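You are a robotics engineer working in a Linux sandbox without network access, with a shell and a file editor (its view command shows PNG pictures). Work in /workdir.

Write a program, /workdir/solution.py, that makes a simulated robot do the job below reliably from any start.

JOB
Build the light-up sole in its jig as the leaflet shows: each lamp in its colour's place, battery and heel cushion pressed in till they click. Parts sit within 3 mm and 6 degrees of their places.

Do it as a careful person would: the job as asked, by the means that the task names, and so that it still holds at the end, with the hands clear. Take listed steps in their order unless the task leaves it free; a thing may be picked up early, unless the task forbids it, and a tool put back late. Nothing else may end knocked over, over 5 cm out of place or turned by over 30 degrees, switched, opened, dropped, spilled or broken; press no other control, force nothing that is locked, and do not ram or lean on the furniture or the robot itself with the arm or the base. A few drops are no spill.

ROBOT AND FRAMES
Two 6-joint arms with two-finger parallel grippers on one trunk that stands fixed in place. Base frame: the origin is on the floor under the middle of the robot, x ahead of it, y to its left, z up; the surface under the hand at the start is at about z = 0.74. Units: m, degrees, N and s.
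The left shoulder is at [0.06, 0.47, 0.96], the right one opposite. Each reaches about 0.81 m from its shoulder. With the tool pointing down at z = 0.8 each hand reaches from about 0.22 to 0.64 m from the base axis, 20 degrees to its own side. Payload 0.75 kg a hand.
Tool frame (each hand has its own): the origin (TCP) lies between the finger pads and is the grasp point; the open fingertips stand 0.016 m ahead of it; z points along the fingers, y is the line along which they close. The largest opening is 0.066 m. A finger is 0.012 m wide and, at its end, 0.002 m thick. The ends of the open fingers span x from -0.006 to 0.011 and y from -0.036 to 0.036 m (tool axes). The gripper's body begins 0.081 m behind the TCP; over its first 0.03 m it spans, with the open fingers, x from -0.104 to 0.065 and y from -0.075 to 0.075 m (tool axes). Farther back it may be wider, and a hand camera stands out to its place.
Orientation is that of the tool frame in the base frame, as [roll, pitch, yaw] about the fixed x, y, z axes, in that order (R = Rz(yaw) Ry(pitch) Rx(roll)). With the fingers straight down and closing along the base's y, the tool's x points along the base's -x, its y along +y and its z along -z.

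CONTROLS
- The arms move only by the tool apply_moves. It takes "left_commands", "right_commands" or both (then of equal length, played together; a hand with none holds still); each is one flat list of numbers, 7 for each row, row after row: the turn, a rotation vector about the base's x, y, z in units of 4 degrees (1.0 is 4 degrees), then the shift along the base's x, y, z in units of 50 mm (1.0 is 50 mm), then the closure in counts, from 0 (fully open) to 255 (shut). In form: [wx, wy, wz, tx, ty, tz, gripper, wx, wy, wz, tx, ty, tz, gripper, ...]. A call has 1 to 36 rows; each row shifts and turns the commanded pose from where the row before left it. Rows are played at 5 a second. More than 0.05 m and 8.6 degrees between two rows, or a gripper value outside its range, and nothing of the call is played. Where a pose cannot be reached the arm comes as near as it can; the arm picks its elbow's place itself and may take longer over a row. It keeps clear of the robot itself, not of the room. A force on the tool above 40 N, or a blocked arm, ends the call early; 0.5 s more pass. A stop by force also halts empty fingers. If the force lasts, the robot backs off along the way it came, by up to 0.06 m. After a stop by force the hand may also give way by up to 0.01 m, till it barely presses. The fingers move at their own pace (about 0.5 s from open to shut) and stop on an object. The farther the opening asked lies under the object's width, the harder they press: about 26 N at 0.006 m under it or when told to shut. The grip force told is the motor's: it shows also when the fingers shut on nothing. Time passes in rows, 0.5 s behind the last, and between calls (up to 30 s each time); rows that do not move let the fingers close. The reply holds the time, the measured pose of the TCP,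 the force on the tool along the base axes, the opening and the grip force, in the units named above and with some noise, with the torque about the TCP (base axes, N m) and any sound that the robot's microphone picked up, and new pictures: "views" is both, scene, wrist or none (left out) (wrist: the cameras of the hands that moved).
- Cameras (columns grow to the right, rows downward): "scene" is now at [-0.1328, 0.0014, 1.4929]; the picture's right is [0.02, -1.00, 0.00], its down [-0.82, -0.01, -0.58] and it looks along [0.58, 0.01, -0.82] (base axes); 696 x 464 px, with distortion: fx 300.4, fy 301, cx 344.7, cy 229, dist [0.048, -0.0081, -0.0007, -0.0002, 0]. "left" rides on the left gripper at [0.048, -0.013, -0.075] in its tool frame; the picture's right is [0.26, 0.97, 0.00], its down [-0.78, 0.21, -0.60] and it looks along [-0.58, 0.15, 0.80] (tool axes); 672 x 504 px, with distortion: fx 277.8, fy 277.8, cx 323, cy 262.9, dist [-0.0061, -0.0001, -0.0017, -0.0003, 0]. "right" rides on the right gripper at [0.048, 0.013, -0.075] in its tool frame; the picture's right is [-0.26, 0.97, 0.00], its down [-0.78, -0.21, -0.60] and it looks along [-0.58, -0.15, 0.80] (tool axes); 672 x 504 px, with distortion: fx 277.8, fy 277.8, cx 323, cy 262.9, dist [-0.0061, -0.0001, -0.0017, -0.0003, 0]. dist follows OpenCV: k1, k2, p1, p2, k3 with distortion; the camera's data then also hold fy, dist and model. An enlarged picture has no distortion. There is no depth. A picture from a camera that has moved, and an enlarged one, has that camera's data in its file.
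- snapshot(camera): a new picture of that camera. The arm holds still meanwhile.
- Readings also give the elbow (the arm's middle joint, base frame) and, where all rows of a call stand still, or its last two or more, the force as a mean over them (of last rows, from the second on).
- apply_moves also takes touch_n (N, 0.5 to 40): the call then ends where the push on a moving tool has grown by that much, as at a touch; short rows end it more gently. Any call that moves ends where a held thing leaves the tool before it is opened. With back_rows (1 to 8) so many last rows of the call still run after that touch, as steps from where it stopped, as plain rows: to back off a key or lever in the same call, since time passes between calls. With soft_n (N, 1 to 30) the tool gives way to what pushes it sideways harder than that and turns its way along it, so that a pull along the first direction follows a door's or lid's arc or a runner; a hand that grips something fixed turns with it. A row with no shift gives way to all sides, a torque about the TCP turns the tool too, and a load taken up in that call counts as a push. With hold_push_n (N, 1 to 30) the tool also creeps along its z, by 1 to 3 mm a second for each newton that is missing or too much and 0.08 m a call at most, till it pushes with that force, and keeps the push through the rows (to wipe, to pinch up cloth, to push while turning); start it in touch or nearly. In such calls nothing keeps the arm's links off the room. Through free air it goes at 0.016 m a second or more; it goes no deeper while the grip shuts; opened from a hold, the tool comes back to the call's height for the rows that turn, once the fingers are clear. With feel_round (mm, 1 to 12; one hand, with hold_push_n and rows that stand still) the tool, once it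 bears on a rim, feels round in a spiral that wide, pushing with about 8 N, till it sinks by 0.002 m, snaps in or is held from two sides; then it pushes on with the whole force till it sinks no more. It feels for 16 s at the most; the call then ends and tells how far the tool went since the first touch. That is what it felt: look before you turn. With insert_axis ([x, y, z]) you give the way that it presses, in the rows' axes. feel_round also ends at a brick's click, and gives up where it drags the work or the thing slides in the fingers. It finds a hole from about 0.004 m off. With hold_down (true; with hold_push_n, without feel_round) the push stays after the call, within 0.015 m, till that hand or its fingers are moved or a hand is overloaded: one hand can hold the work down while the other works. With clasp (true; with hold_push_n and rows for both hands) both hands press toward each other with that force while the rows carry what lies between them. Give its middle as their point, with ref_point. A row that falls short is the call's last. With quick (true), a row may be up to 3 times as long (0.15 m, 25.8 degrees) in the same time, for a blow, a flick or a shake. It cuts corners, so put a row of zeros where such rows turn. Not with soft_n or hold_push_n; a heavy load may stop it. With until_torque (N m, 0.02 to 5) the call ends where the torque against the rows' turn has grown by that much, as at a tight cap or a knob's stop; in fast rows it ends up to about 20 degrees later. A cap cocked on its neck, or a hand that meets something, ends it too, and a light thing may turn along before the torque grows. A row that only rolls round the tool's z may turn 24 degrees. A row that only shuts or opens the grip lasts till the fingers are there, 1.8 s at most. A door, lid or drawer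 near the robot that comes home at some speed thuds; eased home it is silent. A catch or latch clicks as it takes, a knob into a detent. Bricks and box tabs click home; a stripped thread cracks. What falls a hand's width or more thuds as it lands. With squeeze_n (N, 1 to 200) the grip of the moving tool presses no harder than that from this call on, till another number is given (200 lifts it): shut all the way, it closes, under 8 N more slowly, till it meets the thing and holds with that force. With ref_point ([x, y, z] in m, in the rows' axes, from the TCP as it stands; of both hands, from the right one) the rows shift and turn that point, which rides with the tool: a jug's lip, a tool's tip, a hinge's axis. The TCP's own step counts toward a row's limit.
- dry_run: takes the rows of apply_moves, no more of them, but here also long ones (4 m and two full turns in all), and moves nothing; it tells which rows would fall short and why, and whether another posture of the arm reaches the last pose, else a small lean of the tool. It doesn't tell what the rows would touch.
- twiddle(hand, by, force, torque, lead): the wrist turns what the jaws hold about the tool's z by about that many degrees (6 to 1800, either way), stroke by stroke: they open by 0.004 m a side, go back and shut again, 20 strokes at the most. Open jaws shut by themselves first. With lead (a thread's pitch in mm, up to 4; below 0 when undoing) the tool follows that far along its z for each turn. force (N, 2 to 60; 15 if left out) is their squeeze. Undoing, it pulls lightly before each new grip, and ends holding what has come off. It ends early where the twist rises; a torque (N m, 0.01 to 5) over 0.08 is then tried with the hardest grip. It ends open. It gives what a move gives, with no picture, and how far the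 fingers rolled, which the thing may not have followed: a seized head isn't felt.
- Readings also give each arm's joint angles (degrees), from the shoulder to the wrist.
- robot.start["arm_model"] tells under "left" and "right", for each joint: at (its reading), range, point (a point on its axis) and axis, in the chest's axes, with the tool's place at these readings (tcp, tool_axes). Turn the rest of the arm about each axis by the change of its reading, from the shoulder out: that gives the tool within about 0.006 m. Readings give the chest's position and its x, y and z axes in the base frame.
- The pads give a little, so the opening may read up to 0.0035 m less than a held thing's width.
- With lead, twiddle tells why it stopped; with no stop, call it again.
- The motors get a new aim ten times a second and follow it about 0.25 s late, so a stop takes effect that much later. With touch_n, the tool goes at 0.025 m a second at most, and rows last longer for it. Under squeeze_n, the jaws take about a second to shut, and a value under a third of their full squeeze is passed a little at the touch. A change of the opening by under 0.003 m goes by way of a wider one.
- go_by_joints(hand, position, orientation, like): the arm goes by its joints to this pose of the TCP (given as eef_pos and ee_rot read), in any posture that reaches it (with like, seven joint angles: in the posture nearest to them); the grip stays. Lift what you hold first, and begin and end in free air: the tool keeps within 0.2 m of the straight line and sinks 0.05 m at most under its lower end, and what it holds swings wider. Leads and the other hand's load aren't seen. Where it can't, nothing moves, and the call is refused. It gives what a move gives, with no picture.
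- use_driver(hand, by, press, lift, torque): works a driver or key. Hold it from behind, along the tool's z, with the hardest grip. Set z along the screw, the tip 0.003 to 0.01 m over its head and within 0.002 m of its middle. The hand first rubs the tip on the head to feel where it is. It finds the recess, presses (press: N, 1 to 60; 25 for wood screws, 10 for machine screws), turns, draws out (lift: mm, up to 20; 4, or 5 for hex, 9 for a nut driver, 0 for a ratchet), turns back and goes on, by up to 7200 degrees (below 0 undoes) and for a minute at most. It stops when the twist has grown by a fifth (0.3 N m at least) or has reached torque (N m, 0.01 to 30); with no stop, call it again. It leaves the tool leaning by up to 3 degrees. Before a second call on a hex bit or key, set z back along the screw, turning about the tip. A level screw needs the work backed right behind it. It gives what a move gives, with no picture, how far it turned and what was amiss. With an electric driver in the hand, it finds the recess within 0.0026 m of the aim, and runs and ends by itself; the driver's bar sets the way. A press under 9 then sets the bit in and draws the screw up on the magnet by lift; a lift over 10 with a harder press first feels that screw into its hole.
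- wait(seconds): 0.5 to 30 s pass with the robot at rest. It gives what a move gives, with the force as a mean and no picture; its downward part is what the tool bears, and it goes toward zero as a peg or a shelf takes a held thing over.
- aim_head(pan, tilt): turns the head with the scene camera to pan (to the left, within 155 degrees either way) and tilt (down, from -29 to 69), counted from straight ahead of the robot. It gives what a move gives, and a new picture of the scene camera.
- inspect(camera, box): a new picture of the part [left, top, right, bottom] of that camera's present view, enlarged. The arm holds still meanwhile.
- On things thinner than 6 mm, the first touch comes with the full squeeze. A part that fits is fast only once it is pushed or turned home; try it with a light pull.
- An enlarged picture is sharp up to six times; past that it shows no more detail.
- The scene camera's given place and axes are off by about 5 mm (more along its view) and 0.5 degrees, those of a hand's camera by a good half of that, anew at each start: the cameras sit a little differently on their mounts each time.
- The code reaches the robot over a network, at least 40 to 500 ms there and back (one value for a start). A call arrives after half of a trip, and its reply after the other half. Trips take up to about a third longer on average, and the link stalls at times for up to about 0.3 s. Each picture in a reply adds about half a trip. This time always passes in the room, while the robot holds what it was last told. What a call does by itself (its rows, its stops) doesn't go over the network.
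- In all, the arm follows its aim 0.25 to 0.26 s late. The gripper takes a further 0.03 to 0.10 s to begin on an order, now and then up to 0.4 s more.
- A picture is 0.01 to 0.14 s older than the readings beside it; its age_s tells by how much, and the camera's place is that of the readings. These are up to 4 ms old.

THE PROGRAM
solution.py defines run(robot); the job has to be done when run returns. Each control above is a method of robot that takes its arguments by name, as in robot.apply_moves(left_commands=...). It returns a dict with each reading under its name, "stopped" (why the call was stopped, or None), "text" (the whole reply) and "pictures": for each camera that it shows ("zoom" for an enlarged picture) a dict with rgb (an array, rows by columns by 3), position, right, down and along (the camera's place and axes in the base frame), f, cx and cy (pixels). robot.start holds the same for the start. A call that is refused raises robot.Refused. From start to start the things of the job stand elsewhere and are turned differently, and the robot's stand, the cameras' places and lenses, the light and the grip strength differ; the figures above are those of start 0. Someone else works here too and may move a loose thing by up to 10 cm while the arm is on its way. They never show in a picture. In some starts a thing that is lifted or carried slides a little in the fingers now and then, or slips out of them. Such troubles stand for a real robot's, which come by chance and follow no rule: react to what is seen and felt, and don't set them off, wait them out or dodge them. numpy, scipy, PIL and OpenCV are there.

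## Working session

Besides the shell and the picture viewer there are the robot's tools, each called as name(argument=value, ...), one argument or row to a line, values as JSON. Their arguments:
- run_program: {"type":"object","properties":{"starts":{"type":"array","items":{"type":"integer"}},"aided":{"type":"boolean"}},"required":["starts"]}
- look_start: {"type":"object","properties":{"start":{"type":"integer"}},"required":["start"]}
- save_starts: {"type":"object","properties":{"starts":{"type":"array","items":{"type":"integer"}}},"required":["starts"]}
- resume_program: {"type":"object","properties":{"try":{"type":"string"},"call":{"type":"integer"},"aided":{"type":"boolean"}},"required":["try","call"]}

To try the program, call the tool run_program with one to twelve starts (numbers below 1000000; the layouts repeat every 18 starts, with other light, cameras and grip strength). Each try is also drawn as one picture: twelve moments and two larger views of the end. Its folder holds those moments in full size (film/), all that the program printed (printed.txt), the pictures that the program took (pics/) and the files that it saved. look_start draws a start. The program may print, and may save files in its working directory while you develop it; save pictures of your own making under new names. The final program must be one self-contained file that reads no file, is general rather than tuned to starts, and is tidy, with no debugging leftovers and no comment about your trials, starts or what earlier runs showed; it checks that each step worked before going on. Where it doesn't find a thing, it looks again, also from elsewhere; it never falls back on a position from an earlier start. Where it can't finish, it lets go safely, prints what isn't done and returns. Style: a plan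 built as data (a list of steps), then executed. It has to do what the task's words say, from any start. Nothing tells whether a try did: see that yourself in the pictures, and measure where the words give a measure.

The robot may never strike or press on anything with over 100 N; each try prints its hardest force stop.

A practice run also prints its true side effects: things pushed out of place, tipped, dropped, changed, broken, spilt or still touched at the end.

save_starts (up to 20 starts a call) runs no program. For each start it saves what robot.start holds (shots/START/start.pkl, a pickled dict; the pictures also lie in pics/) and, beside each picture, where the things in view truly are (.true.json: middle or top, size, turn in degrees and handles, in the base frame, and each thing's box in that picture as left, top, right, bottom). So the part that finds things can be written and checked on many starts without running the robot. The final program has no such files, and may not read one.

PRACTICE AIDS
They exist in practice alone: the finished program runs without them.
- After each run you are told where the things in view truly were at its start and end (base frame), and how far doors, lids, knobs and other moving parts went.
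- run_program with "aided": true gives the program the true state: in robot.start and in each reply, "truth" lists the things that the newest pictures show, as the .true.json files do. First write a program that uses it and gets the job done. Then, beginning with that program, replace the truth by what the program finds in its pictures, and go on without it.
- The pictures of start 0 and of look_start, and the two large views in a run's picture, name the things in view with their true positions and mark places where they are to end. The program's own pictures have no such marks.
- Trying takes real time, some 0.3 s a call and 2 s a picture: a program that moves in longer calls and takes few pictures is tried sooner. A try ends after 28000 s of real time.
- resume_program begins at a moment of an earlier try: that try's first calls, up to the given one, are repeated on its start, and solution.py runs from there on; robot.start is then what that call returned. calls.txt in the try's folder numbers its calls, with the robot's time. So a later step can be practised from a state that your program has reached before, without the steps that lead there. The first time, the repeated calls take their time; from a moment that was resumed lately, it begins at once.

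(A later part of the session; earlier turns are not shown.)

```bash
cd /workdir; cat src/40_vision.py
```

```text
# ------------------------------------------------------------------------------------------ seeing

def camera_pose(picture):
    pose = shift(*1000 * np.array(picture['position']))
    axes = np.array([picture[axis] for axis in ('right', 'down', 'along')]).T
    pose[:3, :3] = Rotation.from_matrix(axes).as_matrix()
    return pose


def sample(image, pixels, outside=None):
    border = dict(borderMode=cv2.BORDER_REPLICATE) if outside is None else dict(borderValue=outside)
    return cv2.remap(image, np.asarray(pixels, np.float32), None, cv2.INTER_LINEAR, **border)


def fill(image, outline, value=1):
    cv2.fillPoly(image, [np.round(np.asarray(outline) * 16).astype(np.int32)], value, shift=4)


def hull(points):
    return cv2.convexHull(np.asarray(points, np.float32))[:, 0]


class View:
    """A picture, with the pose of its camera and a note of what is hidden in it."""

    def __init__(self, picture, pose):
        self.picture, self.pose = picture, pose
        self.rgb = np.asarray(picture['rgb'], np.float32)
        self.focal = np.array([picture['f'], picture.get('fy', picture['f'])])
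        self.centre = np.array([picture['cx'], picture['cy']])
        self.bend = picture.get('dist', np.zeros(5))
        self.size = np.array(self.rgb.shape[1::-1])
        self.clear = np.ones(self.rgb.shape[:2], np.float32)
        self.tints = {}

    def pixels(self, points):
        local = put(inv(self.pose), points)
        x, y = np.moveaxis(np.clip(local[..., :2] / np.maximum(local[..., 2:], 1), -4, 4), -1, 0)
        k1, k2, p1, p2, _ = self.bend
        square = np.minimum(x * x + y * y, 3)
        swell = 1 + square * (k1 + square * k2)
        bent = np.stack([x * swell + 2 * p1 * x * y + p2 * (square + 2 * x * x),
                         y * swell + 2 * p2 * x * y + p1 * (square + 2 * y * y)], axis=-1)
        return self.centre + self.focal * bent

    def cast(self, points, z):
        """Where points appear on the level plane at this height."""
        eye = self.pose[:3, 3]
        rays = np.asarray(points) - eye
        return (eye + rays * (z - eye[2]) / np.minimum(rays[..., 2:], -1))[..., :2]

    def grain(self, point):
        """The size of a pixel at a point."""
        return put(inv(self.pose), point)[2] / self.focal[0]

    def box_round(self, points):
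        pixels = self.pixels(points)
        low, high = pixels.min(axis=0), pixels.max(axis=0)
        size = self.size * np.clip(((high - low) / self.size).max(), 1 / 6, 0.99)
        corner = np.clip((low + high - size) / 2, 0, self.size - size)
        return [int(value) for value in (*corner, *corner + size)]

    def without(self, bodies, margin=1.2):
        """The same view, with all that these convex bodies cover marked as hidden."""
        view = copy.copy(self)
        view.clear = self.clear.copy()
        for body in bodies:
            outline = hull(self.pixels(body))
            fill(view.clear, outline, 0)
            width = int(np.clip(2 * margin / self.grain(body[0]), 1, 60))
            cv2.polylines(view.clear, [np.round(outline).astype(np.int32)], True, 0, width)
        return view

    def sees(self, points):
        return sample(self.clear, self.pixels(points)[None], outside=0)[0] > 0.99

    def tint(self, name):
        """How much each pixel looks like the named colour, from 0 to 1."""
        if not self.tints:
            red, green, blue = np.moveaxis(cv2.GaussianBlur(self.rgb, (0, 0), 0.7), -1, 0)
            low, high = np.minimum(np.minimum(red, green), blue), np.maximum(np.maximum(red, green), blue)
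            value = high + 8
            blueness, strength = (blue - np.maximum(red, green)) / value, (high - low) / value
            bluish = (blueness > 0.07) & (blueness < 0.42) & (green > red) & (high > 60)
            usual = [np.median(image[bluish]) if bluish.mean() > 0.08 else default  # those of the table
                     for image, default in ((blueness, 0.25), (strength, 0.42), (high, 130))]
            grey = 1.8 - 2.2 * (high - low) / np.maximum(value, 0.6 * usual[2]) / usual[1]
            whitest = np.percentile(low, 99.5)
            self.tints = {name: np.clip(image, 0, 1) for name, image in {
                'red': (red - np.maximum(green, blue)) / value / 0.4 - 0.3,
                'green': (green - np.maximum(red, blue)) / value / 0.22 - 0.2,
                'blue': (blueness - usual[0]) / 0.24 - 0.15,
                'yellow': (np.minimum(red, green) - blue) / value / 0.4 - 0.25,
                'grey': grey,
                'dark': np.minimum(grey, 2.6 - 3.2 * low / max(whitest, 1.4 * usual[2])),
                'white': low / whitest,
                'table': np.float32(bluish & (blueness > 0.55 * usual[0]))}.items()}
            self.tints['light'] = high / usual[2]
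        return self.tints[name]


class Chart:
    """A level patch of ground, seen from straight above."""

    def __init__(self, low, high, z, step=1.0):
        self.low, self.z, self.step = np.array(low, float), z, step
        self.shape = tuple(np.ceil((np.array(high) - self.low) / step).astype(int)[::-1])

    def cells(self, points):
        return (np.asarray(points)[..., :2] - self.low) / self.step

    def points(self, cells):
        return self.low + self.step * np.asarray(cells)

    def of(self, view, *images):
        pixels = np.zeros((*self.shape, 2), np.float32)
        for rows in np.array_split(np.arange(self.shape[0]), 12):
            ground = self.points(np.dstack(np.meshgrid(np.arange(self.shape[1]), rows)))
            pixels[rows] = view.pixels(np.insert(ground, 2, self.z, axis=2))
        return [sample(image.astype(np.float32), pixels, outside=0) for image in images]

    def drawing(self, *outlines):
        image = np.zeros(self.shape, np.uint8)
        for outline in outlines:
            fill(image, self.cells(outline))
        return image


def edge_offsets(channel, pixels, normals, reach):
    """How far along each normal the channel drops from inside to outside, and by how much."""
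    steps = np.arange(-reach - 3, reach + 3.01, 0.5)
    lines = pixels[:, None] + steps[:, None] * normals[:, None]
    sideways = normals[:, None, ::-1] * (1, -1)
    profiles = sum(sample(channel, lines + k * sideways) for k in (-1, 0, 1)) / 3
    drop = -5 * gaussian_filter1d(profiles, 2, axis=1, order=1, mode='nearest')
    rows = np.arange(len(drop))
    peak = 5 + (drop * np.exp(-0.5 * (steps / reach) ** 2))[:, 5:-5].argmax(axis=1)
    peak += drop[rows[:, None], peak[:, None] + np.arange(-3, 4)].argmax(axis=1) - 3
    before, at, after = (drop[rows, peak + k] for k in (-1, 0, 1))
    return steps[peak] + 0.25 * np.clip((before - after) / np.minimum(before - 2 * at + after, -1e-9), -2, 2), at


Fit = namedtuple('Fit', 'pose share count')  # the share of the edge points in view that agree, and their number


def fit_edges(view, channel, edges, guess, spread, reach, pivot=np.eye(4)):
    """Moves a pose until its model edges lie on the picture's edges.

    edges(pose) gives points and directions in the model's axes, with the channel high on their left.
    spread tells how far the guess may be off in each of the six freedoms of a pivot that is fixed to
    the model; reach, how far in the picture.
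    """
    def moved(by):
        return guess @ pivot @ nudge(by[:6]) @ inv(pivot)

    change, grain = np.zeros(7), view.grain(guess[:3, 3])  # the seventh: how far blur swells the edges
    prior = 1 / np.r_[spread, 0.15] ** 2
    agree, inside = np.zeros(0, bool), 0
    for width in np.geomspace(max(reach / grain, 3), 2.5, 6):
        pose = moved(change)
        points, directions = edges(pose)
        shown = view.sees(put(pose, points))
        points, directions, inside = points[shown], directions[shown], shown.sum()
        if inside < 6:
            return Fit(pose, 0, 0)
        pixels = view.pixels(put(pose, points))
        ahead = view.pixels(put(pose, points + 0.01 * directions)) - pixels
        normals = ahead[:, ::-1] * (-1, 1) / np.maximum(norm(ahead, axis=1, keepdims=True), 1e-12)
        offsets, drops = edge_offsets(channel, pixels, normals, round(width * 2) / 2)
        offsets, strong = offsets - change[6] / grain, drops > 0.08
        slopes = [((view.pixels(put(moved(change[:6] + step), points)) - pixels) * normals).sum(axis=1) * 100
                  for step in np.eye(6) / 100]
        slopes = np.column_stack(slopes + [np.full(inside, 1 / grain)])
        noise, move = max(0.2 / grain, 0.4), np.zeros(7)
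        for tolerance in np.geomspace(width, max(width / 6, noise / 2), 6):
            weights = strong / (1 + ((offsets - slopes @ move) / tolerance) ** 2) ** 2 / noise ** 2
            move = np.linalg.solve(slopes.T @ (slopes * weights[:, None]) + np.diag(prior),
                                   slopes.T @ (weights * offsets) - prior * change)
        change = change + move
        agree = strong & (np.abs(offsets - slopes @ move) < max(0.4 / grain, 0.8))
    return Fit(moved(change), agree.sum() / inside, agree.sum())


def outline_edges(outline, z, hole=False, spacing=1.5):
    points, directions = trace(at_height(outline, z), spacing)
    return points, -directions if hole else directions


def silhouette(view, pose, corners, hole=False, spacing=1.0):
    """The edges that outline a convex body in this view."""
    pixels = view.pixels(put(pose, corners)).astype(np.float32)
    return trace(corners[cv2.convexHull(pixels, clockwise=not hole, returnPoints=False)[:, 0]], spacing)


def sole_edges(view, pose, done):
    """The edges of the outsole's white face: its outline, its pockets, and the parts that are in them."""
    edges = [outline_edges(OUTSOLE, 0)]
    for step in PLAN:
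        if step.mouth is not None:
            corners = at_height(step.mouth + step.seat[:2], 0)
            if step in done:
                corners = np.vstack([corners, step.kind.above(step.depth) + step.seat])
            edges.append(silhouette(view, pose, corners, hole=True, spacing=1.5))
    return join(edges)


def match_sole(view, around, reach, yaws, scales=(1,)):
    """The outsole's rough pose, from its white face and three pockets."""
    chart = Chart(around[:2, 3] - reach - 125, around[:2, 3] + reach + 125, SOLE_Z, step=2.0)
    white, = chart.of(view, view.tint('white'))
    stencil, best = Chart((-125, -125), (125, 125), 0, step=2.0), (-1, around)
    for yaw, scale in itertools.product(yaws, scales):
        spin = turn('z', yaw_of(around) + yaw)
        outlines = [OUTSOLE] + [step.mouth + step.seat[:2] for step in PLAN[:3]]
        face, *pockets = (scale * put(spin, at_height(outline, 0)) for outline in outlines)
        pattern = (stencil.drawing(face) - stencil.drawing(*pockets)).astype(np.float32)
        near = cv2.dilate(stencil.drawing(face), np.ones((13, 13), np.uint8))
        pattern = (pattern - pattern[near > 0].mean()) * near
        _, score, _, corner = cv2.minMaxLoc(cv2.matchTemplate(white, pattern / norm(pattern), cv2.TM_CCORR))
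        if score > best[0]:
            eye = view.pose[:3, 3]
            middle = np.r_[chart.points(corner) + 125, SOLE_Z]
            best = score, shift(*eye + (middle - eye) / scale) @ spin
    return best[1]


def fit_sole(view, guess, spread, reach, done=()):
    return fit_edges(view, view.tint('white'), lambda pose: sole_edges(view, pose, done), guess, spread, reach)


def part_edges(view, kind, pose, sunk):
    """The edges by which a part is measured: its outline as this view has it, or that of its top."""
    if kind is MIDSOLE:
        return join([outline_edges(kind.outline, kind.height), outline_edges(HEEL_RECESS, kind.height, hole=True)])
    mirrors_table = kind is STIFFENER and pose[2, 3] < TABLE_Z + 4 and view.grain(pose[:3, 3]) < 0.5
    if kind is BATTERY or mirrors_table:
        return outline_edges(inset(kind.outline, 0.2), kind.height, spacing=1.0)
    points, directions = silhouette(view, pose, kind.above(sunk))
    if kind not in LAMPS:
        return points, directions
    dome = points[:, 2] > 12  # a lamp's side mirrors what is round it
    glare = np.median(sample(view.tint(kind.tint), view.pixels(put(pose, at_height(circle(7), kind.height)))[None])) < 0.4
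    white = circle(9 if glare else 4.6)  # its whole top, or only the spot in the middle
    return join([(points[dome], directions[dome]), outline_edges(white, kind.height, hole=True, spacing=0.8)])


def colour_of(view, kind):
    return view.tint({MIDSOLE: 'white', BATTERY: 'white', STIFFENER: 'dark'}.get(kind, kind.tint))


def has_its_colour(view, kind, pose):
    """Whether the picture has a part's colour where the upper part of it would be."""
    points = np.vstack([kind.top * (0.7, 0.7, 1), at_height(inset(kind.outline, 1), kind.height - 2)])
    return sample(colour_of(view, kind), view.pixels(put(pose, points))[None]).mean() > 0.4


def fit_part(view, kind, guess, spread, reach, sunk=0, pivot=np.eye(4)):
    channel = colour_of(view, kind)
    if kind in LAMPS:
        channel = channel * np.minimum(view.tint('light'), 1) ** 2  # their colour bleeds into the dark jig
    spread = (*spread[:5], 0.01 if kind.repeat == ROUND else spread[5])
    return fit_edges(view, channel, lambda pose: part_edges(view, kind, pose, sunk), guess, spread, reach, pivot)


def shadow(view, chart, kind, pose):
    """The area that a part covers in a chart."""
    if kind is MIDSOLE:
        image = chart.drawing(*(view.cast(put(pose, at_height(kind.outline, z)), chart.z) for z in (0, 8, kind.height)))
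        return image - chart.drawing(view.cast(put(pose, at_height(circle(22) + HEEL_HOLE, 12)), chart.z)) * image
    corners = kind.top if kind is BATTERY else kind.corners
    return chart.drawing(hull(view.cast(put(pose, corners), chart.z)))


def explain(view, chart, blob, kinds):
    """The part on the table that best accounts for a blob, and how well (from 0 to 1)."""
    middle = np.argwhere(blob).mean(axis=0)[::-1]
    best = 0, None
    for kind in kinds:
        for yaw in range(0, kind.repeat, 10 if kind.repeat == ROUND else 6):
            pose = shift(*chart.points(middle), TABLE_Z) @ turn('z', yaw)
            cover = shadow(view, chart, kind, pose)
            if not 0.4 < cover.sum() / blob.sum() < 2.5:
                break
            pose = shift(*(middle - np.argwhere(cover).mean(axis=0)[::-1]) * chart.step) @ pose
            cover = shadow(view, chart, kind, pose)
            score = (cover & blob).sum() / (cover | blob).sum()
            if score > best[0]:
                best = score, Part(kind, pose)
    return best


def find_parts(view, chart, jig, sole):
    """The loose parts that lie whole within a chart of this view."""
    tints = list(dict.fromkeys(kind.tint for kind in KINDS))
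    clear, *images = chart.of(view, view.clear, *map(view.tint, tints))
    unseen = cv2.dilate(np.pad(clear[1:-1, 1:-1] < 0.99, 1, constant_values=True).astype(np.uint8), np.ones((3, 3)))
    parts = []
    for tint, image in zip(tints, images):
        taken = chart.drawing(*(hull(view.cast(body, chart.z)) for body in (jig if tint == 'grey' else sole)))
        taken = cv2.dilate(taken, np.ones((int(5 / chart.step) | 1,) * 2)) | (tint == 'grey') & (clear < 0.99)
        mask = ((image > (0.3 if tint == 'red' else 0.5)) & (taken == 0)).astype(np.uint8)
        width = int((5 if tint == 'grey' else 2) / chart.step) | 1
        mask = cv2.morphologyEx(mask, cv2.MORPH_OPEN, cv2.getStructuringElement(cv2.MORPH_ELLIPSE, (width, width)))
        for border in cv2.findContours(mask, cv2.RETR_EXTERNAL, cv2.CHAIN_APPROX_NONE)[0]:
            area = cv2.contourArea(border) * chart.step ** 2
            if not 60 < area < 22000 or unseen[border[:, 0, 1], border[:, 0, 0]].mean() > 0.35:
                continue
            outline = chart.points(border[:, 0])
            room = 15 + 0.3 * math.sqrt(area)
            patch = Chart(outline.min(axis=0) - room, outline.max(axis=0) + room, chart.z, chart.step)
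            blob = patch.drawing(outline if area > 6000 else hull(outline))
            if area > 6000:
                blob &= patch.of(view, view.tint('light'))[0] > 0.45
            score, part = explain(view, patch, blob, [kind for kind in KINDS if kind.tint == tint])
            if score > 0.55:
                fit = fit_part(view, part.kind, part.pose, (3, 3, 0.01, 0.01, 0.01, 8), 2.5)
                parts.append((score, Part(part.kind, level(fit.pose, TABLE_Z)) if fit.share > 0.6 else part))
    return parts


def find_newcomer(view, earlier, kind, middle):
    """The pose of a part that lies near the jig now and did not in an earlier view, or None."""
    reach = np.array([85, 165]) + 2 * kind.radius
    chart = Chart(middle[:2] - reach, middle[:2] + reach, SOLE_Z)
    now, before = (np.dstack(chart.of(seen, *cv2.split(cv2.GaussianBlur(seen.rgb, (0, 0), 1))))
                   for seen in (view, earlier))
    before *= np.median(view.rgb, axis=(0, 1)) / np.median(earlier.rgb, axis=(0, 1))
    changed = np.clip(np.abs(now - before).max(axis=2) / (0.2 * before.max(axis=2) + 12) - 0.4, 0, 1)
    colour = 1 - view.tint('table') if kind.tint == 'grey' else np.minimum(2 * view.tint(kind.tint), 1)
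    changed = cv2.morphologyEx(changed * chart.of(view, view.clear * colour)[0], cv2.MORPH_OPEN, np.ones((3, 3)))
    room = kind.radius + kind.height + 8
    stencil, best = Chart(middle[:2] - room, middle[:2] + room, SOLE_Z), (0.35, None)
    for yaw in range(0, kind.repeat, 10 if kind.repeat == ROUND else 4):
        pose = shift(*middle[:2], SOLE_Z) @ turn('z', yaw)
        layers = [view.cast(put(pose, at_height(kind.outline, z)), SOLE_Z) for z in np.linspace(0, kind.height, 5)]
        cover = stencil.drawing(*layers)
        inner, outer = cover - cv2.erode(cover, np.ones((11, 11))), cv2.dilate(cover, np.ones((11, 11))) - cover
        pattern = (inner / inner.sum() - outer / outer.sum()).astype(np.float32)
        _, score, _, corner = cv2.minMaxLoc(cv2.matchTemplate(changed, pattern, cv2.TM_CCORR))
        if score > best[0]:
            best = score, shift(*chart.points(corner) - stencil.low) @ pose
    note('newcomer', kind.name, best[0])
    return best[1]
```

```bash
cd /workdir; ls runs | tail -8; grep -n "midsole" runs/050_start15/printed.txt | head; awk '/PLAN midsole/{f=1} f{print; n++} n>45{exit}' runs/050_start15/printed.txt | cut -c1-220
```

```text
049_start0
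049_start11
049_start12
049_start18
049_start4
050_start15
050_start33
050_start8
1:Putting the midsole back: the midsole has slid in the fingers.
10:Giving up: the battery is not in its place after 10 attempts. Not done: battery, midsole, heel cushion.
```

```bash
cd /workdir; awk '/PLAN midsole/{f=1} f{print; n++} n>75{exit}' runs/050_start15/notes.txt | cut -c1-240; echo ------; awk '/PLAN midsole/{f=1} f{print; n++} n>110{exit}' runs/050_start33/notes.txt | cut -c1-240
```

```text
[403] PLAN midsole right False 4.52 58.5 tilt 25.0 12 66.0 [ 677.81 -160.22  740.  ] [ 24.23  52.68  67.99   8.89  36.9  160.68] [ 58.4   47.89  77.99   8.84  31.51 161.94]
[405] loose midsole 1.0 262 [-1.07  0.98 -0.6  -0.17  0.26  0.28]
[407]     sink 17 [ 0.81 -0.77 18.21 -0.01  0.09 -0.15] [-0.15  0.47  0.13 -0.08  0.42  0.18]
[408]     sink 3 [ 0.71 -0.8   4.61  0.05  0.02 -0.24] [-0.16  0.32  0.34 -0.12  0.26  0.34]
[409]     sink 1 [ 0.36  0.55  2.93  0.13 -0.13  0.1 ] [-0.14  0.22  0.49  0.08  0.07 -0.01]
[410]     sink 0 [ 0.31  0.43  0.95  0.14 -0.13  0.1 ] [-0.15  0.26  0.52  0.16  0.01 -0.14]
[411]     sink -0.5 [ 0.09  0.54 -0.01  0.13 -0.11  0.1 ] [-0.13  0.28  0.51  0.18  0.02 -0.19]
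[412] grip midsole 58.5 58.5 32.8
[413] held 0.99 193 [ 0.48  1.   -0.64 -0.14  0.33  0.61]
[417]     sink 4 [ 0.83  0.22  6.62  0.23 -0.05 -0.06] [-0.15  0.24  0.46  0.19  0.04 -0.16]
[418]     bear 1.5 [ 0.77  0.48  2.73  0.3  -0.15 -0.08] [ -9.  -15.9  11.3]
[425] rise flasher module 1.0 0.01 0.58 0.43
[425] rise stiffener 0.95 -0.58 0.32 0.78
[425] rise forefoot pad 1.0 -0.23 0.4 0.35
[425] rise battery 1.0 -0.61 -0.31 0.53
[425] rise blue lamp 1.0 0.23 0.25 0.18
[425] rise red lamp 1.0 0.48 0.52 0.3
[425] rise green lamp 1.0 0.25 0.27 0.08
[425] rise red lamp 1.0 -0.15 -0.11 0.16
[425] rise green lamp 0.95 0.54 0.54 0.04
[425] rise blue lamp 1.0 -0.12 -0.09 0.07
[425] rise midsole 0.37 -10.38 4.13 2.49
[425] PLAN midsole left True 0.8 58.5 tilt 25.0 12 66.0 [393.12 110.72 740.  ] [ 63.51  58.71  55.95 -23.99  81.   -52.04] [11.54 45.08 78.93 27.44 55.54 82.48]
[427] loose midsole 1.0 281 [ 0.58  0.84 -0.88  0.01 -0.13 -0.05]
[429]     sink 17 [ 0.41 -0.01 18.74 -0.07  0.06 -0.01] [-0.14  0.31  0.35  0.08  0.2  -0.16]
[430]     sink 3 [-0.43 -1.05  4.8  -0.25 -0.02  0.02] [-0.03  0.12  0.58  0.11  0.03  0.03]
[431]     sink 1 [ 0.51 -0.14  1.83 -0.12 -0.06 -0.05] [ 0.18  0.17  0.65 -0.01 -0.01 -0.  ]
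[432]     sink 0 [ 0.44  0.3  -0.58  0.02  0.01 -0.08] [ 0.05  0.33  0.63 -0.03 -0.01 -0.07]
[433] grip midsole 58.5 57.8 33.2
[434] held 1.0 210 [ 0.47  0.14 -1.29  0.22 -0.18  0.1 ]
[439] held 1.0 210 [-0.14 -0.04 -0.33 -0.1   0.16 -0.02]
[439] base 0.85 202 [0.37 0.68 0.56 0.02 0.34 0.15]
[441]     sink 6 [ 2.74  0.96  9.97 -0.13 -0.57  0.04] [-0.24  0.18  0.2   0.05  0.06 -0.17]
[442]     sink 4 [ 2.23  0.11  6.86 -0.11 -0.63  0.05] [-0.22  0.17  0.23  0.03 -0.04 -0.15]
[443]     sink 3 [ 2.01 -0.03  5.05 -0.13 -0.64  0.03] [-0.25  0.25  0.1   0.05  0.01 -0.17]
[444]     sink 2.5 [ 2.18 -0.35  4.09 -0.26 -0.65  0.29] [-0.29  0.29  0.1   0.23 -0.12 -0.07]
[445]     sink 2.5 [ 1.56 -0.41  4.01 -0.29 -0.51  0.25] [-0.29  0.34 -0.06  0.22  0.06  0.12]
[446]     sink 2.5 [ 1.45 -0.32  3.91 -0.29 -0.54  0.16] [-0.3   0.34 -0.14  0.19  0.08  0.18]
[447]     sink 2.5 [ 1.31 -0.14  3.64 -0.34 -0.54  0.22] [-0.33  0.35 -0.12  0.27  0.04  0.23]
[448]     sink 2.5 [ 1.09 -0.31  3.67 -0.46 -0.7   0.01] [-0.36  0.33 -0.09  0.44 -0.05 -0.05]
[449]     bear 1.5 [ 1.15 -0.03  2.49 -0.4  -0.94 -0.08] [-2.   0.5 10.4]
[450]     bear 1.5 [ 0.83  0.32  1.97 -0.4  -0.87 -0.14] [ 0.7  0.1 11.6]
[451]     bear 1.5 [ 0.54  0.43  1.95 -0.41 -0.82 -0.13] [ 3.2  0.9 12.5]
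[452]     bear 1.5 [ 0.83  0.65  1.99 -0.46 -0.71  0.12] [ 3.8  0.9 12.9]
[453]     bear 1.5 [ 0.86  0.65  2.07 -0.51 -0.77  0.27] [ 0.   1.6 10.8]
[454]     bear 1.5 [ 0.74  0.68  2.09 -0.49 -0.81  0.3 ] [ 7.6 -0.2 10.8]
[455]     bear 1.5 [-0.08  0.52  2.24 -0.5  -0.8   0.02] [ 1.6  1.9 10.3]
[455] SET midsole 9 [-0.08  0.52  2.24 -0.5  -0.8   0.02]
[457] HEARD pop
[458] held 0.81 169 [ 3.73 -0.06 -1.4   0.88 -0.94  1.8 ]
[463]     sink 4 [-0.05 -0.64  4.79 -0.09  0.22  0.06] [-0.07  0.54  0.03  0.25  0.34 -0.22]
[464]     bear 1.5 [ 0.45 -1.17  2.07 -0.21  0.09 -0.09] [-2.5  7.3  9.8]
[471] rise flasher module 0.0 0.0 0.0 0.0
[471] rise stiffener 0.96 -0.79 0.31 0.7
[471] rise forefoot pad 1.0 -0.33 0.45 0.44
[471] rise battery 0.0 0.0 0.0 0.0
[471] rise blue lamp 0.81 0.19 0.21 0.47
[471] rise red lamp 1.0 0.09 0.13 0.25
[471] rise green lamp 0.93 0.16 0.17 0.03
[471] rise red lamp 1.0 -0.04 -0.01 0.22
[471] rise green lamp 1.0 -0.25 -0.24 0.19
[471] rise blue lamp 1.0 -0.22 -0.19 0.13
[471] rise flasher module 0.0 0.0 0.0 0.0
[471] newcomer flasher module 0.76
[471] PLAN flasher module left False 16.96 42.0 tilt 50.0 5.5 55.0 [522.67 307.78 749.  ] [  30.38   34.31  122.86 -139.41   31.53  158.02] [ 49.52  40.02 111.15 -68.    57.99 143.57]
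[473] stray flasher module 0.48 79 [-5.66 -0.81  7.39  1.53 -0.79  0.21] [-3.96 -0.68  6.14]
[475]     sink 10.5 [-0.25 -0.36 12.14 -0.09  0.06  0.08] [ 0.23  0.17  0.41  0.52 -0.16 -0.4 ]
[476]     sink 3 [-1.23  0.34  3.21 -0.16  0.49 -0.03] [ 0.11  0.06  0.61  0.35 -0.57 -0.28]
[477]     sink 1 [-1.04 -0.29  1.49 -0.2   0.55  0.17] [ 0.04 -0.02  0.59  0.92 -0.6  -0.56]
[478]     sink 0 [-0.3   0.11  0.74 -0.1   0.48  0.  ] [ 0.23 -0.06  0.64  0.82 -0.55 -0.62]
[479] grip flasher module 42.0 41.4 32.5
[480] held 0.4 46 [ 1.57  0.1   0.02 -0.02  0.    0.58]
[484]     sink 4 [ 0.25 -1.87  6.95 -0.63 -0.26  0.2 ] [-0.   -0.07  0.42  0.28 -0.03  0.09]
[485]     bear 1.5 [ 3.34 -0.5   5.44 -0.03 -0.62 -0.5 ] [-5.   5.1 16.1]
[492] rise stiffener 0.96 -0.75 0.23 0.75
[492] rise forefoot pad 1.0 -0.25 0.32 0.35
------
[418] PLAN midsole right False 4.52 58.5 tilt 25.0 12 66.0 [ 684.26 -170.49  740.  ] [ 24.23  52.87  67.63   8.89  37.07 160.95] [ 56.46  42.38  89.68  13.14  25.75 156.04]
[420] loose midsole 1.0 264 [-1.9   0.6  -0.81 -0.38  0.23  0.32]
[422]     sink 17 [ 1.13  0.97 20.97  0.21 -0.54  0.17] [ 0.11  0.14  0.6   0.16 -0.34 -0.33]
[423]     sink 3 [ 0.34  0.14  4.78  0.2  -0.4   0.02] [ 0.04  0.12  0.83  0.24 -0.42 -0.36]
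[424]     sink 1 [-0.37 -0.31  1.15  0.11 -0.21 -0.02] [-0.05  0.15  0.9   0.2  -0.32 -0.3 ]
[425]     sink 0 [-0.27  0.04  0.52  0.14 -0.28 -0.02] [-0.04  0.07  1.03  0.2  -0.44 -0.27]
[426] grip midsole 58.5 58.1 22.6
[427] held 0.99 194 [ 0.53  1.15 -0.82 -0.13  0.44  0.53]
[431]     sink 4 [-0.18 -1.36  4.98 -0.21  0.15 -0.17] [-0.09  0.22  0.52 -0.33  0.43  0.48]
[432]     bear 1.5 [ 0.75  0.1   2.39  0.08  0.   -0.19] [ -6.8 -10.8  11.4]
[439] rise flasher module 1.0 -0.38 0.27 0.28
[439] rise stiffener 0.94 -0.46 -0.32 0.12
[439] rise forefoot pad 1.0 -0.46 0.2 0.54
[439] rise battery 1.0 -0.84 -0.62 0.16
[439] rise blue lamp 0.81 0.24 0.26 0.29
[439] rise red lamp 0.94 0.7 0.73 0.08
[439] rise green lamp 1.0 0.36 0.39 0.19
[439] rise red lamp 1.0 0.13 0.16 0.15
[439] rise green lamp 0.95 -0.07 -0.07 0.2
[439] rise blue lamp 1.0 -0.17 -0.15 0.05
[439] rise midsole 0.37 -10.68 4.19 2.64
[439] PLAN midsole left True 0.84 58.5 tilt 25.0 12 66.0 [391.95  61.22 740.  ] [48.97 48.46 77.17 28.35 50.68 89.12] [ 29.89  58.22  52.46 -24.83  83.19 -56.99]
[441] loose midsole 1.0 383 [ 0.43  0.94 -0.89  0.21  0.19  0.03]
[443]     sink 17 [ 1.63 -0.01 20.11 -0.07 -0.52 -0.06] [ 0.01  0.09  0.47 -0.38 -0.07  0.1 ]
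[444]     sink 16 [ 0.89 -0.36 18.16  0.03 -0.55 -0.13] [-0.02  0.09  0.51 -0.49 -0.05  0.11]
[445]     sink 3 [ 0.59  0.24  4.14  0.1  -0.49 -0.24] [ 0.1   0.09  0.62 -0.5   0.01 -0.08]
[446]     sink 1 [ 0.63  0.45  1.76  0.13 -0.47 -0.04] [-0.12  0.06  0.69 -0.5  -0.01 -0.06]
[447]     sink 0 [-0.52  0.35 -0.04  0.25 -0.35 -0.12] [-0.07  0.11  0.74 -0.53  0.08 -0.05]
[448] grip midsole 58.5 58.2 23.3
[449] held 1.0 273 [ 0.35 -0.48 -0.95 -0.05  0.1  -0.74]
[453] held 0.92 275 [-1.31  0.01 -0.14 -0.16 -6.1   2.72]
[457]     sink 4 [ 0.96  0.27  7.57  0.09 -0.56 -0.23] [ 0.01 -0.03  0.59 -0.59 -0.01  0.18]
[458]     bear 1.5 [ 0.67  0.72 -0.91  0.01 -0.25  0.01] [-7.4  8.   6.8]
[465] rise flasher module 1.0 -0.3 0.27 0.21
[465] rise stiffener 0.97 -0.58 -0.2 0.21
[465] rise forefoot pad 0.99 -0.95 0.06 0.87
[465] rise battery 1.0 -0.83 -0.64 0.11
[465] rise blue lamp 0.74 0.3 0.31 0.34
[465] rise red lamp 0.94 0.74 0.77 0.13
[465] rise green lamp 0.98 0.45 0.49 0.23
[465] rise red lamp 1.0 0.17 0.2 0.16
[465] rise green lamp 0.98 -0.12 -0.11 0.17
[465] rise blue lamp 1.0 -0.14 -0.12 0.04
[465] rise midsole 0.42 -14.1 4.95 4.64
[465] PLAN midsole left True 1.01 58.5 tilt 18.0 12 66.0 [390.45  63.93 740.  ] [ 63.49  63.75  43.78 -17.32  84.34 -51.41] [14.16 45.34 76.3  18.34 56.8  90.34]
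[468] loose midsole 1.0 268 [ 1.06  1.25 -1.28  0.2   0.05 -0.07]
[470]     sink 17 [ 0.29 -1.59 18.75 -0.02  0.04 -0.08] [-0.03  0.8  -0.59  0.05  0.71 -0.22]
[471]     sink 16 [ 1.23 -0.71 14.98 -0.18 -0.   -0.1 ] [ 0.11  0.77 -0.12  0.04  0.08 -0.23]
[472]     sink 3 [ 0.79 -0.82  5.46 -0.47 -0.17  0.12] [-0.14  0.33  0.05  0.05  0.06 -0.06]
[473]     sink 1 [ 0.03 -0.23  2.65 -0.3  -0.07  0.18] [-0.12  0.4  -0.01  0.09  0.28  0.02]
[474]     sink 0 [ 0.36  0.1   0.59 -0.24 -0.08  0.13] [-0.15  0.44  0.07  0.06  0.22  0.05]
[475] grip midsole 58.5 58.2 22.8
[476] held 1.0 214 [ 0.49  0.26 -1.29  0.43 -0.14  0.11]
[481] held 1.0 213 [ 0.58 -0.23 -0.19 -0.07  2.33  1.81]
[486]     sink 4 [-0.52  0.64  5.61  0.11  0.1   0.01] [-0.07  0.26  0.56  0.05  0.26 -0.06]
[487]     bear 1.5 [-0.5   1.11 -1.25  0.11  0.23  0.06] [-4.   5.5  9.5]
[494] rise flasher module 1.0 -0.28 0.26 0.2
[494] rise stiffener 0.97 -0.57 -0.22 0.19
[494] rise forefoot pad 0.99 -0.94 0.06 0.89
[494] rise battery 1.0 -0.83 -0.64 0.11
[494] rise blue lamp 0.79 0.27 0.28 0.34
[494] rise red lamp 0.94 0.75 0.78 0.13
[494] rise green lamp 0.98 0.46 0.49 0.24
[494] rise red lamp 1.0 0.17 0.2 0.15
[494] rise green lamp 0.98 -0.11 -0.1 0.16
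[494] rise blue lamp 1.0 -0.13 -0.1 0.04
[494] rise midsole 0.42 -14.11 4.88 4.54
[494] PLAN midsole left True 1.42 58.5 tilt 32.0 12 66.0 [387.37  65.06 740.  ] [46.71 47.2  82.8  40.22 46.51 81.28] [ 31.9   62.74  45.82 -30.02  89.86 -55.81]
[496] loose midsole 1.0 363 [ 0.67  0.93 -0.8   0.18  0.27  0.13]
[498]     sink 17 [ 1.36 -0.51 19.82 -0.15 -0.3  -0.02] [-0.1   0.21  0.31 -0.17  0.08  0.07]
[499]     sink 3 [ 0.41  0.25  4.16  0.06 -0.28 -0.07] [-0.08  0.2   0.5  -0.31  0.02  0.1 ]
[500]     sink 1 [ 0.48  0.41  2.07  0.08 -0.28 -0.02] [-0.12  0.14  0.58 -0.33  0.04  0.09]
[501]     sink 0 [-0.57  0.32 -0.64  0.25 -0.16 -0.06] [-0.05  0.29  0.6  -0.39  0.04  0.16]
[502] grip midsole 58.5 58.3 23.2
[503] held 1.0 252 [ 0.39 -0.42 -0.62 -0.02 -0.07 -0.38]
[507] held 0.92 239 [-0.83  0.07  0.01 -0.14 -3.28  1.89]
[512]     sink 4 [ 1.99 -0.37  6.56 -0.12 -0.42 -0.14] [-0.08  0.25  0.26 -0.28  0.07 -0.03]
[513]     bear 1.5 [ 1.36 -0.11 -0.7  -0.04 -0.33  0.04] [-3.4  5.7  8.3]
[520] rise flasher module 1.0 -0.3 0.27 0.21
[520] rise stiffener 0.97 -0.58 -0.21 0.21
[520] rise forefoot pad 0.99 -0.96 0.07 0.86
[520] rise battery 1.0 -0.83 -0.64 0.11
[520] rise blue lamp 0.83 0.3 0.31 0.34
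[520] rise red lamp 0.94 0.74 0.77 0.12
[520] rise green lamp 0.98 0.37 0.4 0.19
[520] rise red lamp 1.0 0.17 0.2 0.16
[520] rise green lamp 0.98 -0.13 -0.12 0.17
[520] rise blue lamp 1.0 -0.14 -0.11 0.04
[520] rise midsole 0.42 -14.05 5.06 4.77
[520] PLAN midsole left True 1.82 58.5 tilt 10.0 12 66.0 [386.11  66.39 740.  ] [ 61.06  58.75  52.49 -10.95  75.86 -50.01] [17.15 45.83 73.75  8.43 58.86 99.09]
[523] loose midsole 1.0 254 [ 0.9   1.34 -1.29  0.08 -0.06 -0.03]
[525]     sink 17 [ 0.61 -1.39 18.73 -0.3  -0.06  0.09] [-0.1   0.44  0.07  0.1   0.15  0.01]
[526]     sink 16 [ 0.94 -1.76 17.88 -0.37 -0.17  0.04] [-0.01  0.49 -0.17  0.05  0.23  0.04]
[527]     sink 15.5 [ 0.82 -1.85 16.87 -0.45 -0.19 -0.02] [ 0.09  0.55 -0.3   0.08  0.22  0.01]
[528]     sink 15 [ 0.33 -0.6  14.61 -0.33 -0.11 -0.03] [ 0.16  0.67 -0.22  0.08  0.16 -0.  ]
[529]     sink 3 [-0.06  0.56  4.92 -0.33 -0.18  0.01] [0.1  0.22 0.24 0.02 0.12 0.04]
[530]     sink 1 [-0.89  2.09  0.72  0.05  0.01  0.14] [0.05 0.28 0.56 0.01 0.18 0.16]
[532]     sink 17 [ 0.19  0.54 16.85 -0.    0.05 -0.26] [ 0.    0.34  0.4   0.03  0.2  -0.21]
[533]     sink 3 [-0.07  0.86  3.48  0.11  0.17 -0.23] [-0.1   0.26  0.48  0.07  0.35 -0.37]
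[534]     sink 1 [-0.37  1.63 -0.78  0.35  0.3  -0.22] [-0.13  0.39  0.7   0.05  0.25 -0.47]
[535] grip midsole 58.5 58.4 23.0
[536] held 1.0 207 [ 0.89  0.06 -1.09  0.32 -0.08 -0.26]
[541] held 1.0 207 [-0.32 -0.05 -0.43 -0.17  0.13  0.01]
[541] base 0.91 207 [ 0.16  0.91 -0.55 -0.04 -0.36  0.03]
[543]     sink 6 [ 1.47  0.91  7.61 -0.07 -0.3   0.2 ] [-0.19  0.3   0.46 -0.01 -0.12  0.05]
[544]     sink 4 [ 0.49  0.11  6.51 -0.   -0.17  0.03] [-0.15  0.19  0.35 -0.08  0.22  0.12]
[545]     sink 3 [ 0.33  0.23  4.06  0.04 -0.06  0.05] [-0.17  0.27  0.36 -0.09  0.25  0.14]
[546]     sink 2.5 [ 0.47  0.05  3.78  0.05 -0.13  0.04] [-0.16  0.2   0.4  -0.12  0.22  0.17]
[547]     bear 1.5 [-0.09  0.16 -4.3   0.13 -0.15 -0.07] [-3.6  1.   2.5]
[548]     bear 1.5 [-1.25  0.25 -6.15  0.23  0.15 -0.06] [-7.9  2.8  3.3]
[549]     bear 1.5 [-1.26  0.32 -6.64  0.24  0.33 -0.04] [-14.    3.9   3.6]
```

```bash
cd /workdir/dev; cat > t70.py <<'E'
import glob,re,sys,numpy as np,collections
rows=collections.defaultdict(list)
for d in sorted(glob.glob('/workdir/runs/0[2-5]*')):
    if int(d.split('/')[-1][:3])<29: continue
    try: L=open(d+'/notes.txt').read().split('\n')
    except: continue
    bears=[];base=None;held=None
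    for l in L:
        m=re.match(r'\[(\d+)\]\s+(\w+)',l)
        if not m: continue
        v=lambda: [np.array(x.split(),float) for x in re.findall(r'\[([-\d.e+ ]+)\]',l)[1:]]
        if m[2]=='base': bears=[]; base=v()[0]
        if m[2]=='bear': bears.append(v()[0])
        if m[2]=='SET':
            name=re.match(r'.*SET (\D+) ([\d.]+)',l)
            rows[name[1]].append((d.split('/')[-1],m[1],float(name[2]),len(bears),bears[0][2] if bears else np.nan,v()[0][2],base))
for k,r in rows.items():
    n=np.array([x[3] for x in r]); fin=np.array([x[5]+x[2] for x in r])
    print(k,len(r),'bears',np.bincount(n),'final above depth pct',np.percentile(fin,[5,50,95]).round(1))
    for x in r:
        if x[5]>-min(.55*x[2],3) and k not in('battery','heel cushion') or k=='midsole' and x[3]>4: print('    ',x)
E
python3 t70.py; cd ..; grep -c "slid in" runs/0[2-5]*/printed.txt | grep -v ":0" | tail -40; grep -h "slid in" runs/0[3-5]*/printed.txt | sort | uniq -c
```

```text
flasher module 68 bears [ 0 23 32 10  1  1  1] final above depth pct [-0.3  0.4  1.3]
stiffener 68 bears [ 0 11 28 18  8  1  1  1] final above depth pct [-0.1  0.6  1.2]
forefoot pad 62 bears [ 0  6 27 19  4  5  1] final above depth pct [-0.1  0.6  1.8]
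battery 62 bears [ 0 24 29  7  2] final above depth pct [0.  0.6 1.3]
blue lamp 126 bears [ 0 13 51 35 13  2  5  7] final above depth pct [-0.2  0.6  1.9]
     ('032_start123', '395', 5.04, 7, np.float64(-1.9), np.float64(-2.44), array([ 0.04,  1.21, -1.3 ,  0.05, -0.76,  0.01]))
     ('032_start123', '413', 5.04, 7, np.float64(4.07), np.float64(-0.93), array([-0.48,  0.97, -1.56, -0.03, -0.7 , -0.38]))
     ('050_start15', '221', 5.5, 7, np.float64(1.22), np.float64(-1.68), array([0.45, 0.36, 0.16, 0.01, 0.13, 0.03]))
red lamp 124 bears [ 0 13 51 32 13  8  3  4] final above depth pct [-0.2  0.6  1.9]
     ('050_start33', '328', 5.5, 7, np.float64(-0.79), np.float64(-2.52), array([-0.1 ,  0.85, -0.41,  0.15, -0.53,  0.13]))
green lamp 123 bears [ 0 19 60 30 10  4] final above depth pct [-0.6  0.6  1.5]
midsole 63 bears [ 0  0  6 16 15 16  7  3] final above depth pct [-0.2  0.9  2.6]
     ('029_start79', '455', 9.0, 5, np.float64(-6.03), np.float64(-8.2), array([-0.13, -0.37, -1.13,  0.26, -0.38,  0.15]))
     ('029_start80', '443', 9.0, 6, np.float64(-4.16), np.float64(-8.23), array([-0.1 ,  0.16, -0.48, -0.28, -0.08, -0.18]))
     ('029_start84', '435', 9.0, 5, np.float64(-2.11), np.float64(-8.39), array([-0.16, -0.53, -0.64, -0.16, -0.25, -0.09]))
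     ('029_start85', '459', 9.0, 5, np.float64(-3.36), np.float64(-7.21), array([-0.33,  0.08,  0.67, -0.21,  0.29,  0.01]))
     ('029_start87', '457', 9.0, 6, np.float64(-4.15), np.float64(-6.4), array([ 0.14,  1.19, -0.21,  0.19, -0.17,  0.14]))
     ('029_start88', '461', 9.0, 5, np.float64(-4.16), np.float64(-7.85), array([-0.53, -0.49,  0.5 , -0.15,  0.49, -0.11]))
     ('029_start89', '457', 9.0, 6, np.float64(-4.4), np.float64(-6.48), array([-0.37, -0.04, -1.24,  0.  , -0.3 , -0.02]))
     ('030_start91', '482', 9.0, 5, np.float64(-4.59), np.float64(-8.53), array([ 0.31,  0.13, -0.16, -0.02,  0.06,  0.04]))
     ('030_start92', '405', 9.0, 5, np.float64(-2.08), np.float64(-6.59), array([-0.04,  0.27, -0.24, -0.08, -0.16, -0.  ]))
     ('030_start96', '507', 9.0, 5, np.float64(-4.51), np.float64(-9.22), array([-0.28,  0.13, -0.21, -0.28, -0.09, -0.17]))
     ('030_start97', '433', 9.0, 6, np.float64(-3.44), np.float64(-8.02), array([-0.63, -0.31, -0.23, -0.21,  0.04, -0.22]))
     ('030_start99', '443', 9.0, 5, np.float64(-1.77), np.float64(-6.81), array([-0.45, -0.6 , -0.43, -0.21, -0.02, -0.15]))
     ('031_start103', '452', 9.0, 5, np.float64(-4.13), np.float64(-7.23), array([-0.55, -0.08, -0.19,  0.13,  0.29,  0.07]))
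     ('031_start105', '444', 9.0, 7, np.float64(-3.96), np.float64(-6.38), array([ 0.47,  1.22, -0.08,  0.28, -0.17,  0.06]))
     ('031_start110', '430', 9.0, 5, np.float64(-3.84), np.float64(-8.84), array([ 0.28, -0.46, -0.01,  0.04, -0.07,  0.2 ]))
     ('031_start112', '423', 9.0, 5, np.float64(-3.14), np.float64(-9.64), array([-0.19, -0.27,  0.59, -0.28,  0.22, -0.15]))
     ('032_start115', '446', 9.0, 6, np.float64(-4.05), np.float64(-8.02), array([ 0.06, -0.56, -1.34,  0.39, -0.52,  0.07]))
     ('032_start116', '456', 9.0, 5, np.float64(-3.4), np.float64(-8.03), array([ 0.33,  0.08, -0.88,  0.16, -0.23, -0.08]))
     ('032_start117', '477', 9.0, 5, np.float64(-1.36), np.float64(-5.41), array([-0.41, -0.23,  0.01, -0.3 ,  0.04, -0.16]))
     ('032_start118', '473', 9.0, 5, np.float64(-4.3), np.float64(-6.84), array([-0.17, -0.43, -0.46,  0.14,  0.09,  0.07]))
     ('032_start121', '467', 9.0, 6, np.float64(-4.0), np.float64(-7.7), array([-1.01,  0.12,  0.29, -0.12,  0.63, -0.06]))
     ('032_start123', '510', 9.0, 5, np.float64(-4.45), np.float64(-8.13), array([ 0.6 ,  1.01,  0.1 ,  0.16, -0.25,  0.06]))
     ('032_start126', '421', 9.0, 5, np.float64(-2.98), np.float64(-5.7), array([ 0.39,  0.06, -0.13,  0.09,  0.15,  0.09]))
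     ('044_start135', '490', 9.0, 7, np.float64(-1.9), np.float64(-7.81), array([-0.24, -0.51, -0.77, -0.09, -0.26, -0.04]))
     ('050_start15', '455', 9.0, 7, np.float64(2.49), np.float64(2.24), array([0.37, 0.68, 0.56, 0.02, 0.34, 0.15]))
     ('050_start33', '552', 9.0, 6, np.float64(-4.3), np.float64(-7.44), array([ 0.16,  0.91, -0.55, -0.04, -0.36,  0.03]))
heel cushion 61 bears [ 0 40 21] final above depth pct [-0.2  0.2  0.9]
runs/025_start18/printed.txt:1
runs/025_start23/printed.txt:1
runs/025_start33/printed.txt:1
runs/027_start63/printed.txt:1
runs/029_start81/printed.txt:1
runs/030_start96/printed.txt:1
runs/032_start124/printed.txt:1
runs/044_start128/printed.txt:1
runs/044_start135/printed.txt:1
runs/050_start15/printed.txt:1
runs/050_start33/printed.txt:3
      1 Putting the flasher module back: the flasher module has slid in the fingers.
      7 Putting the midsole back: the midsole has slid in the fingers.
```

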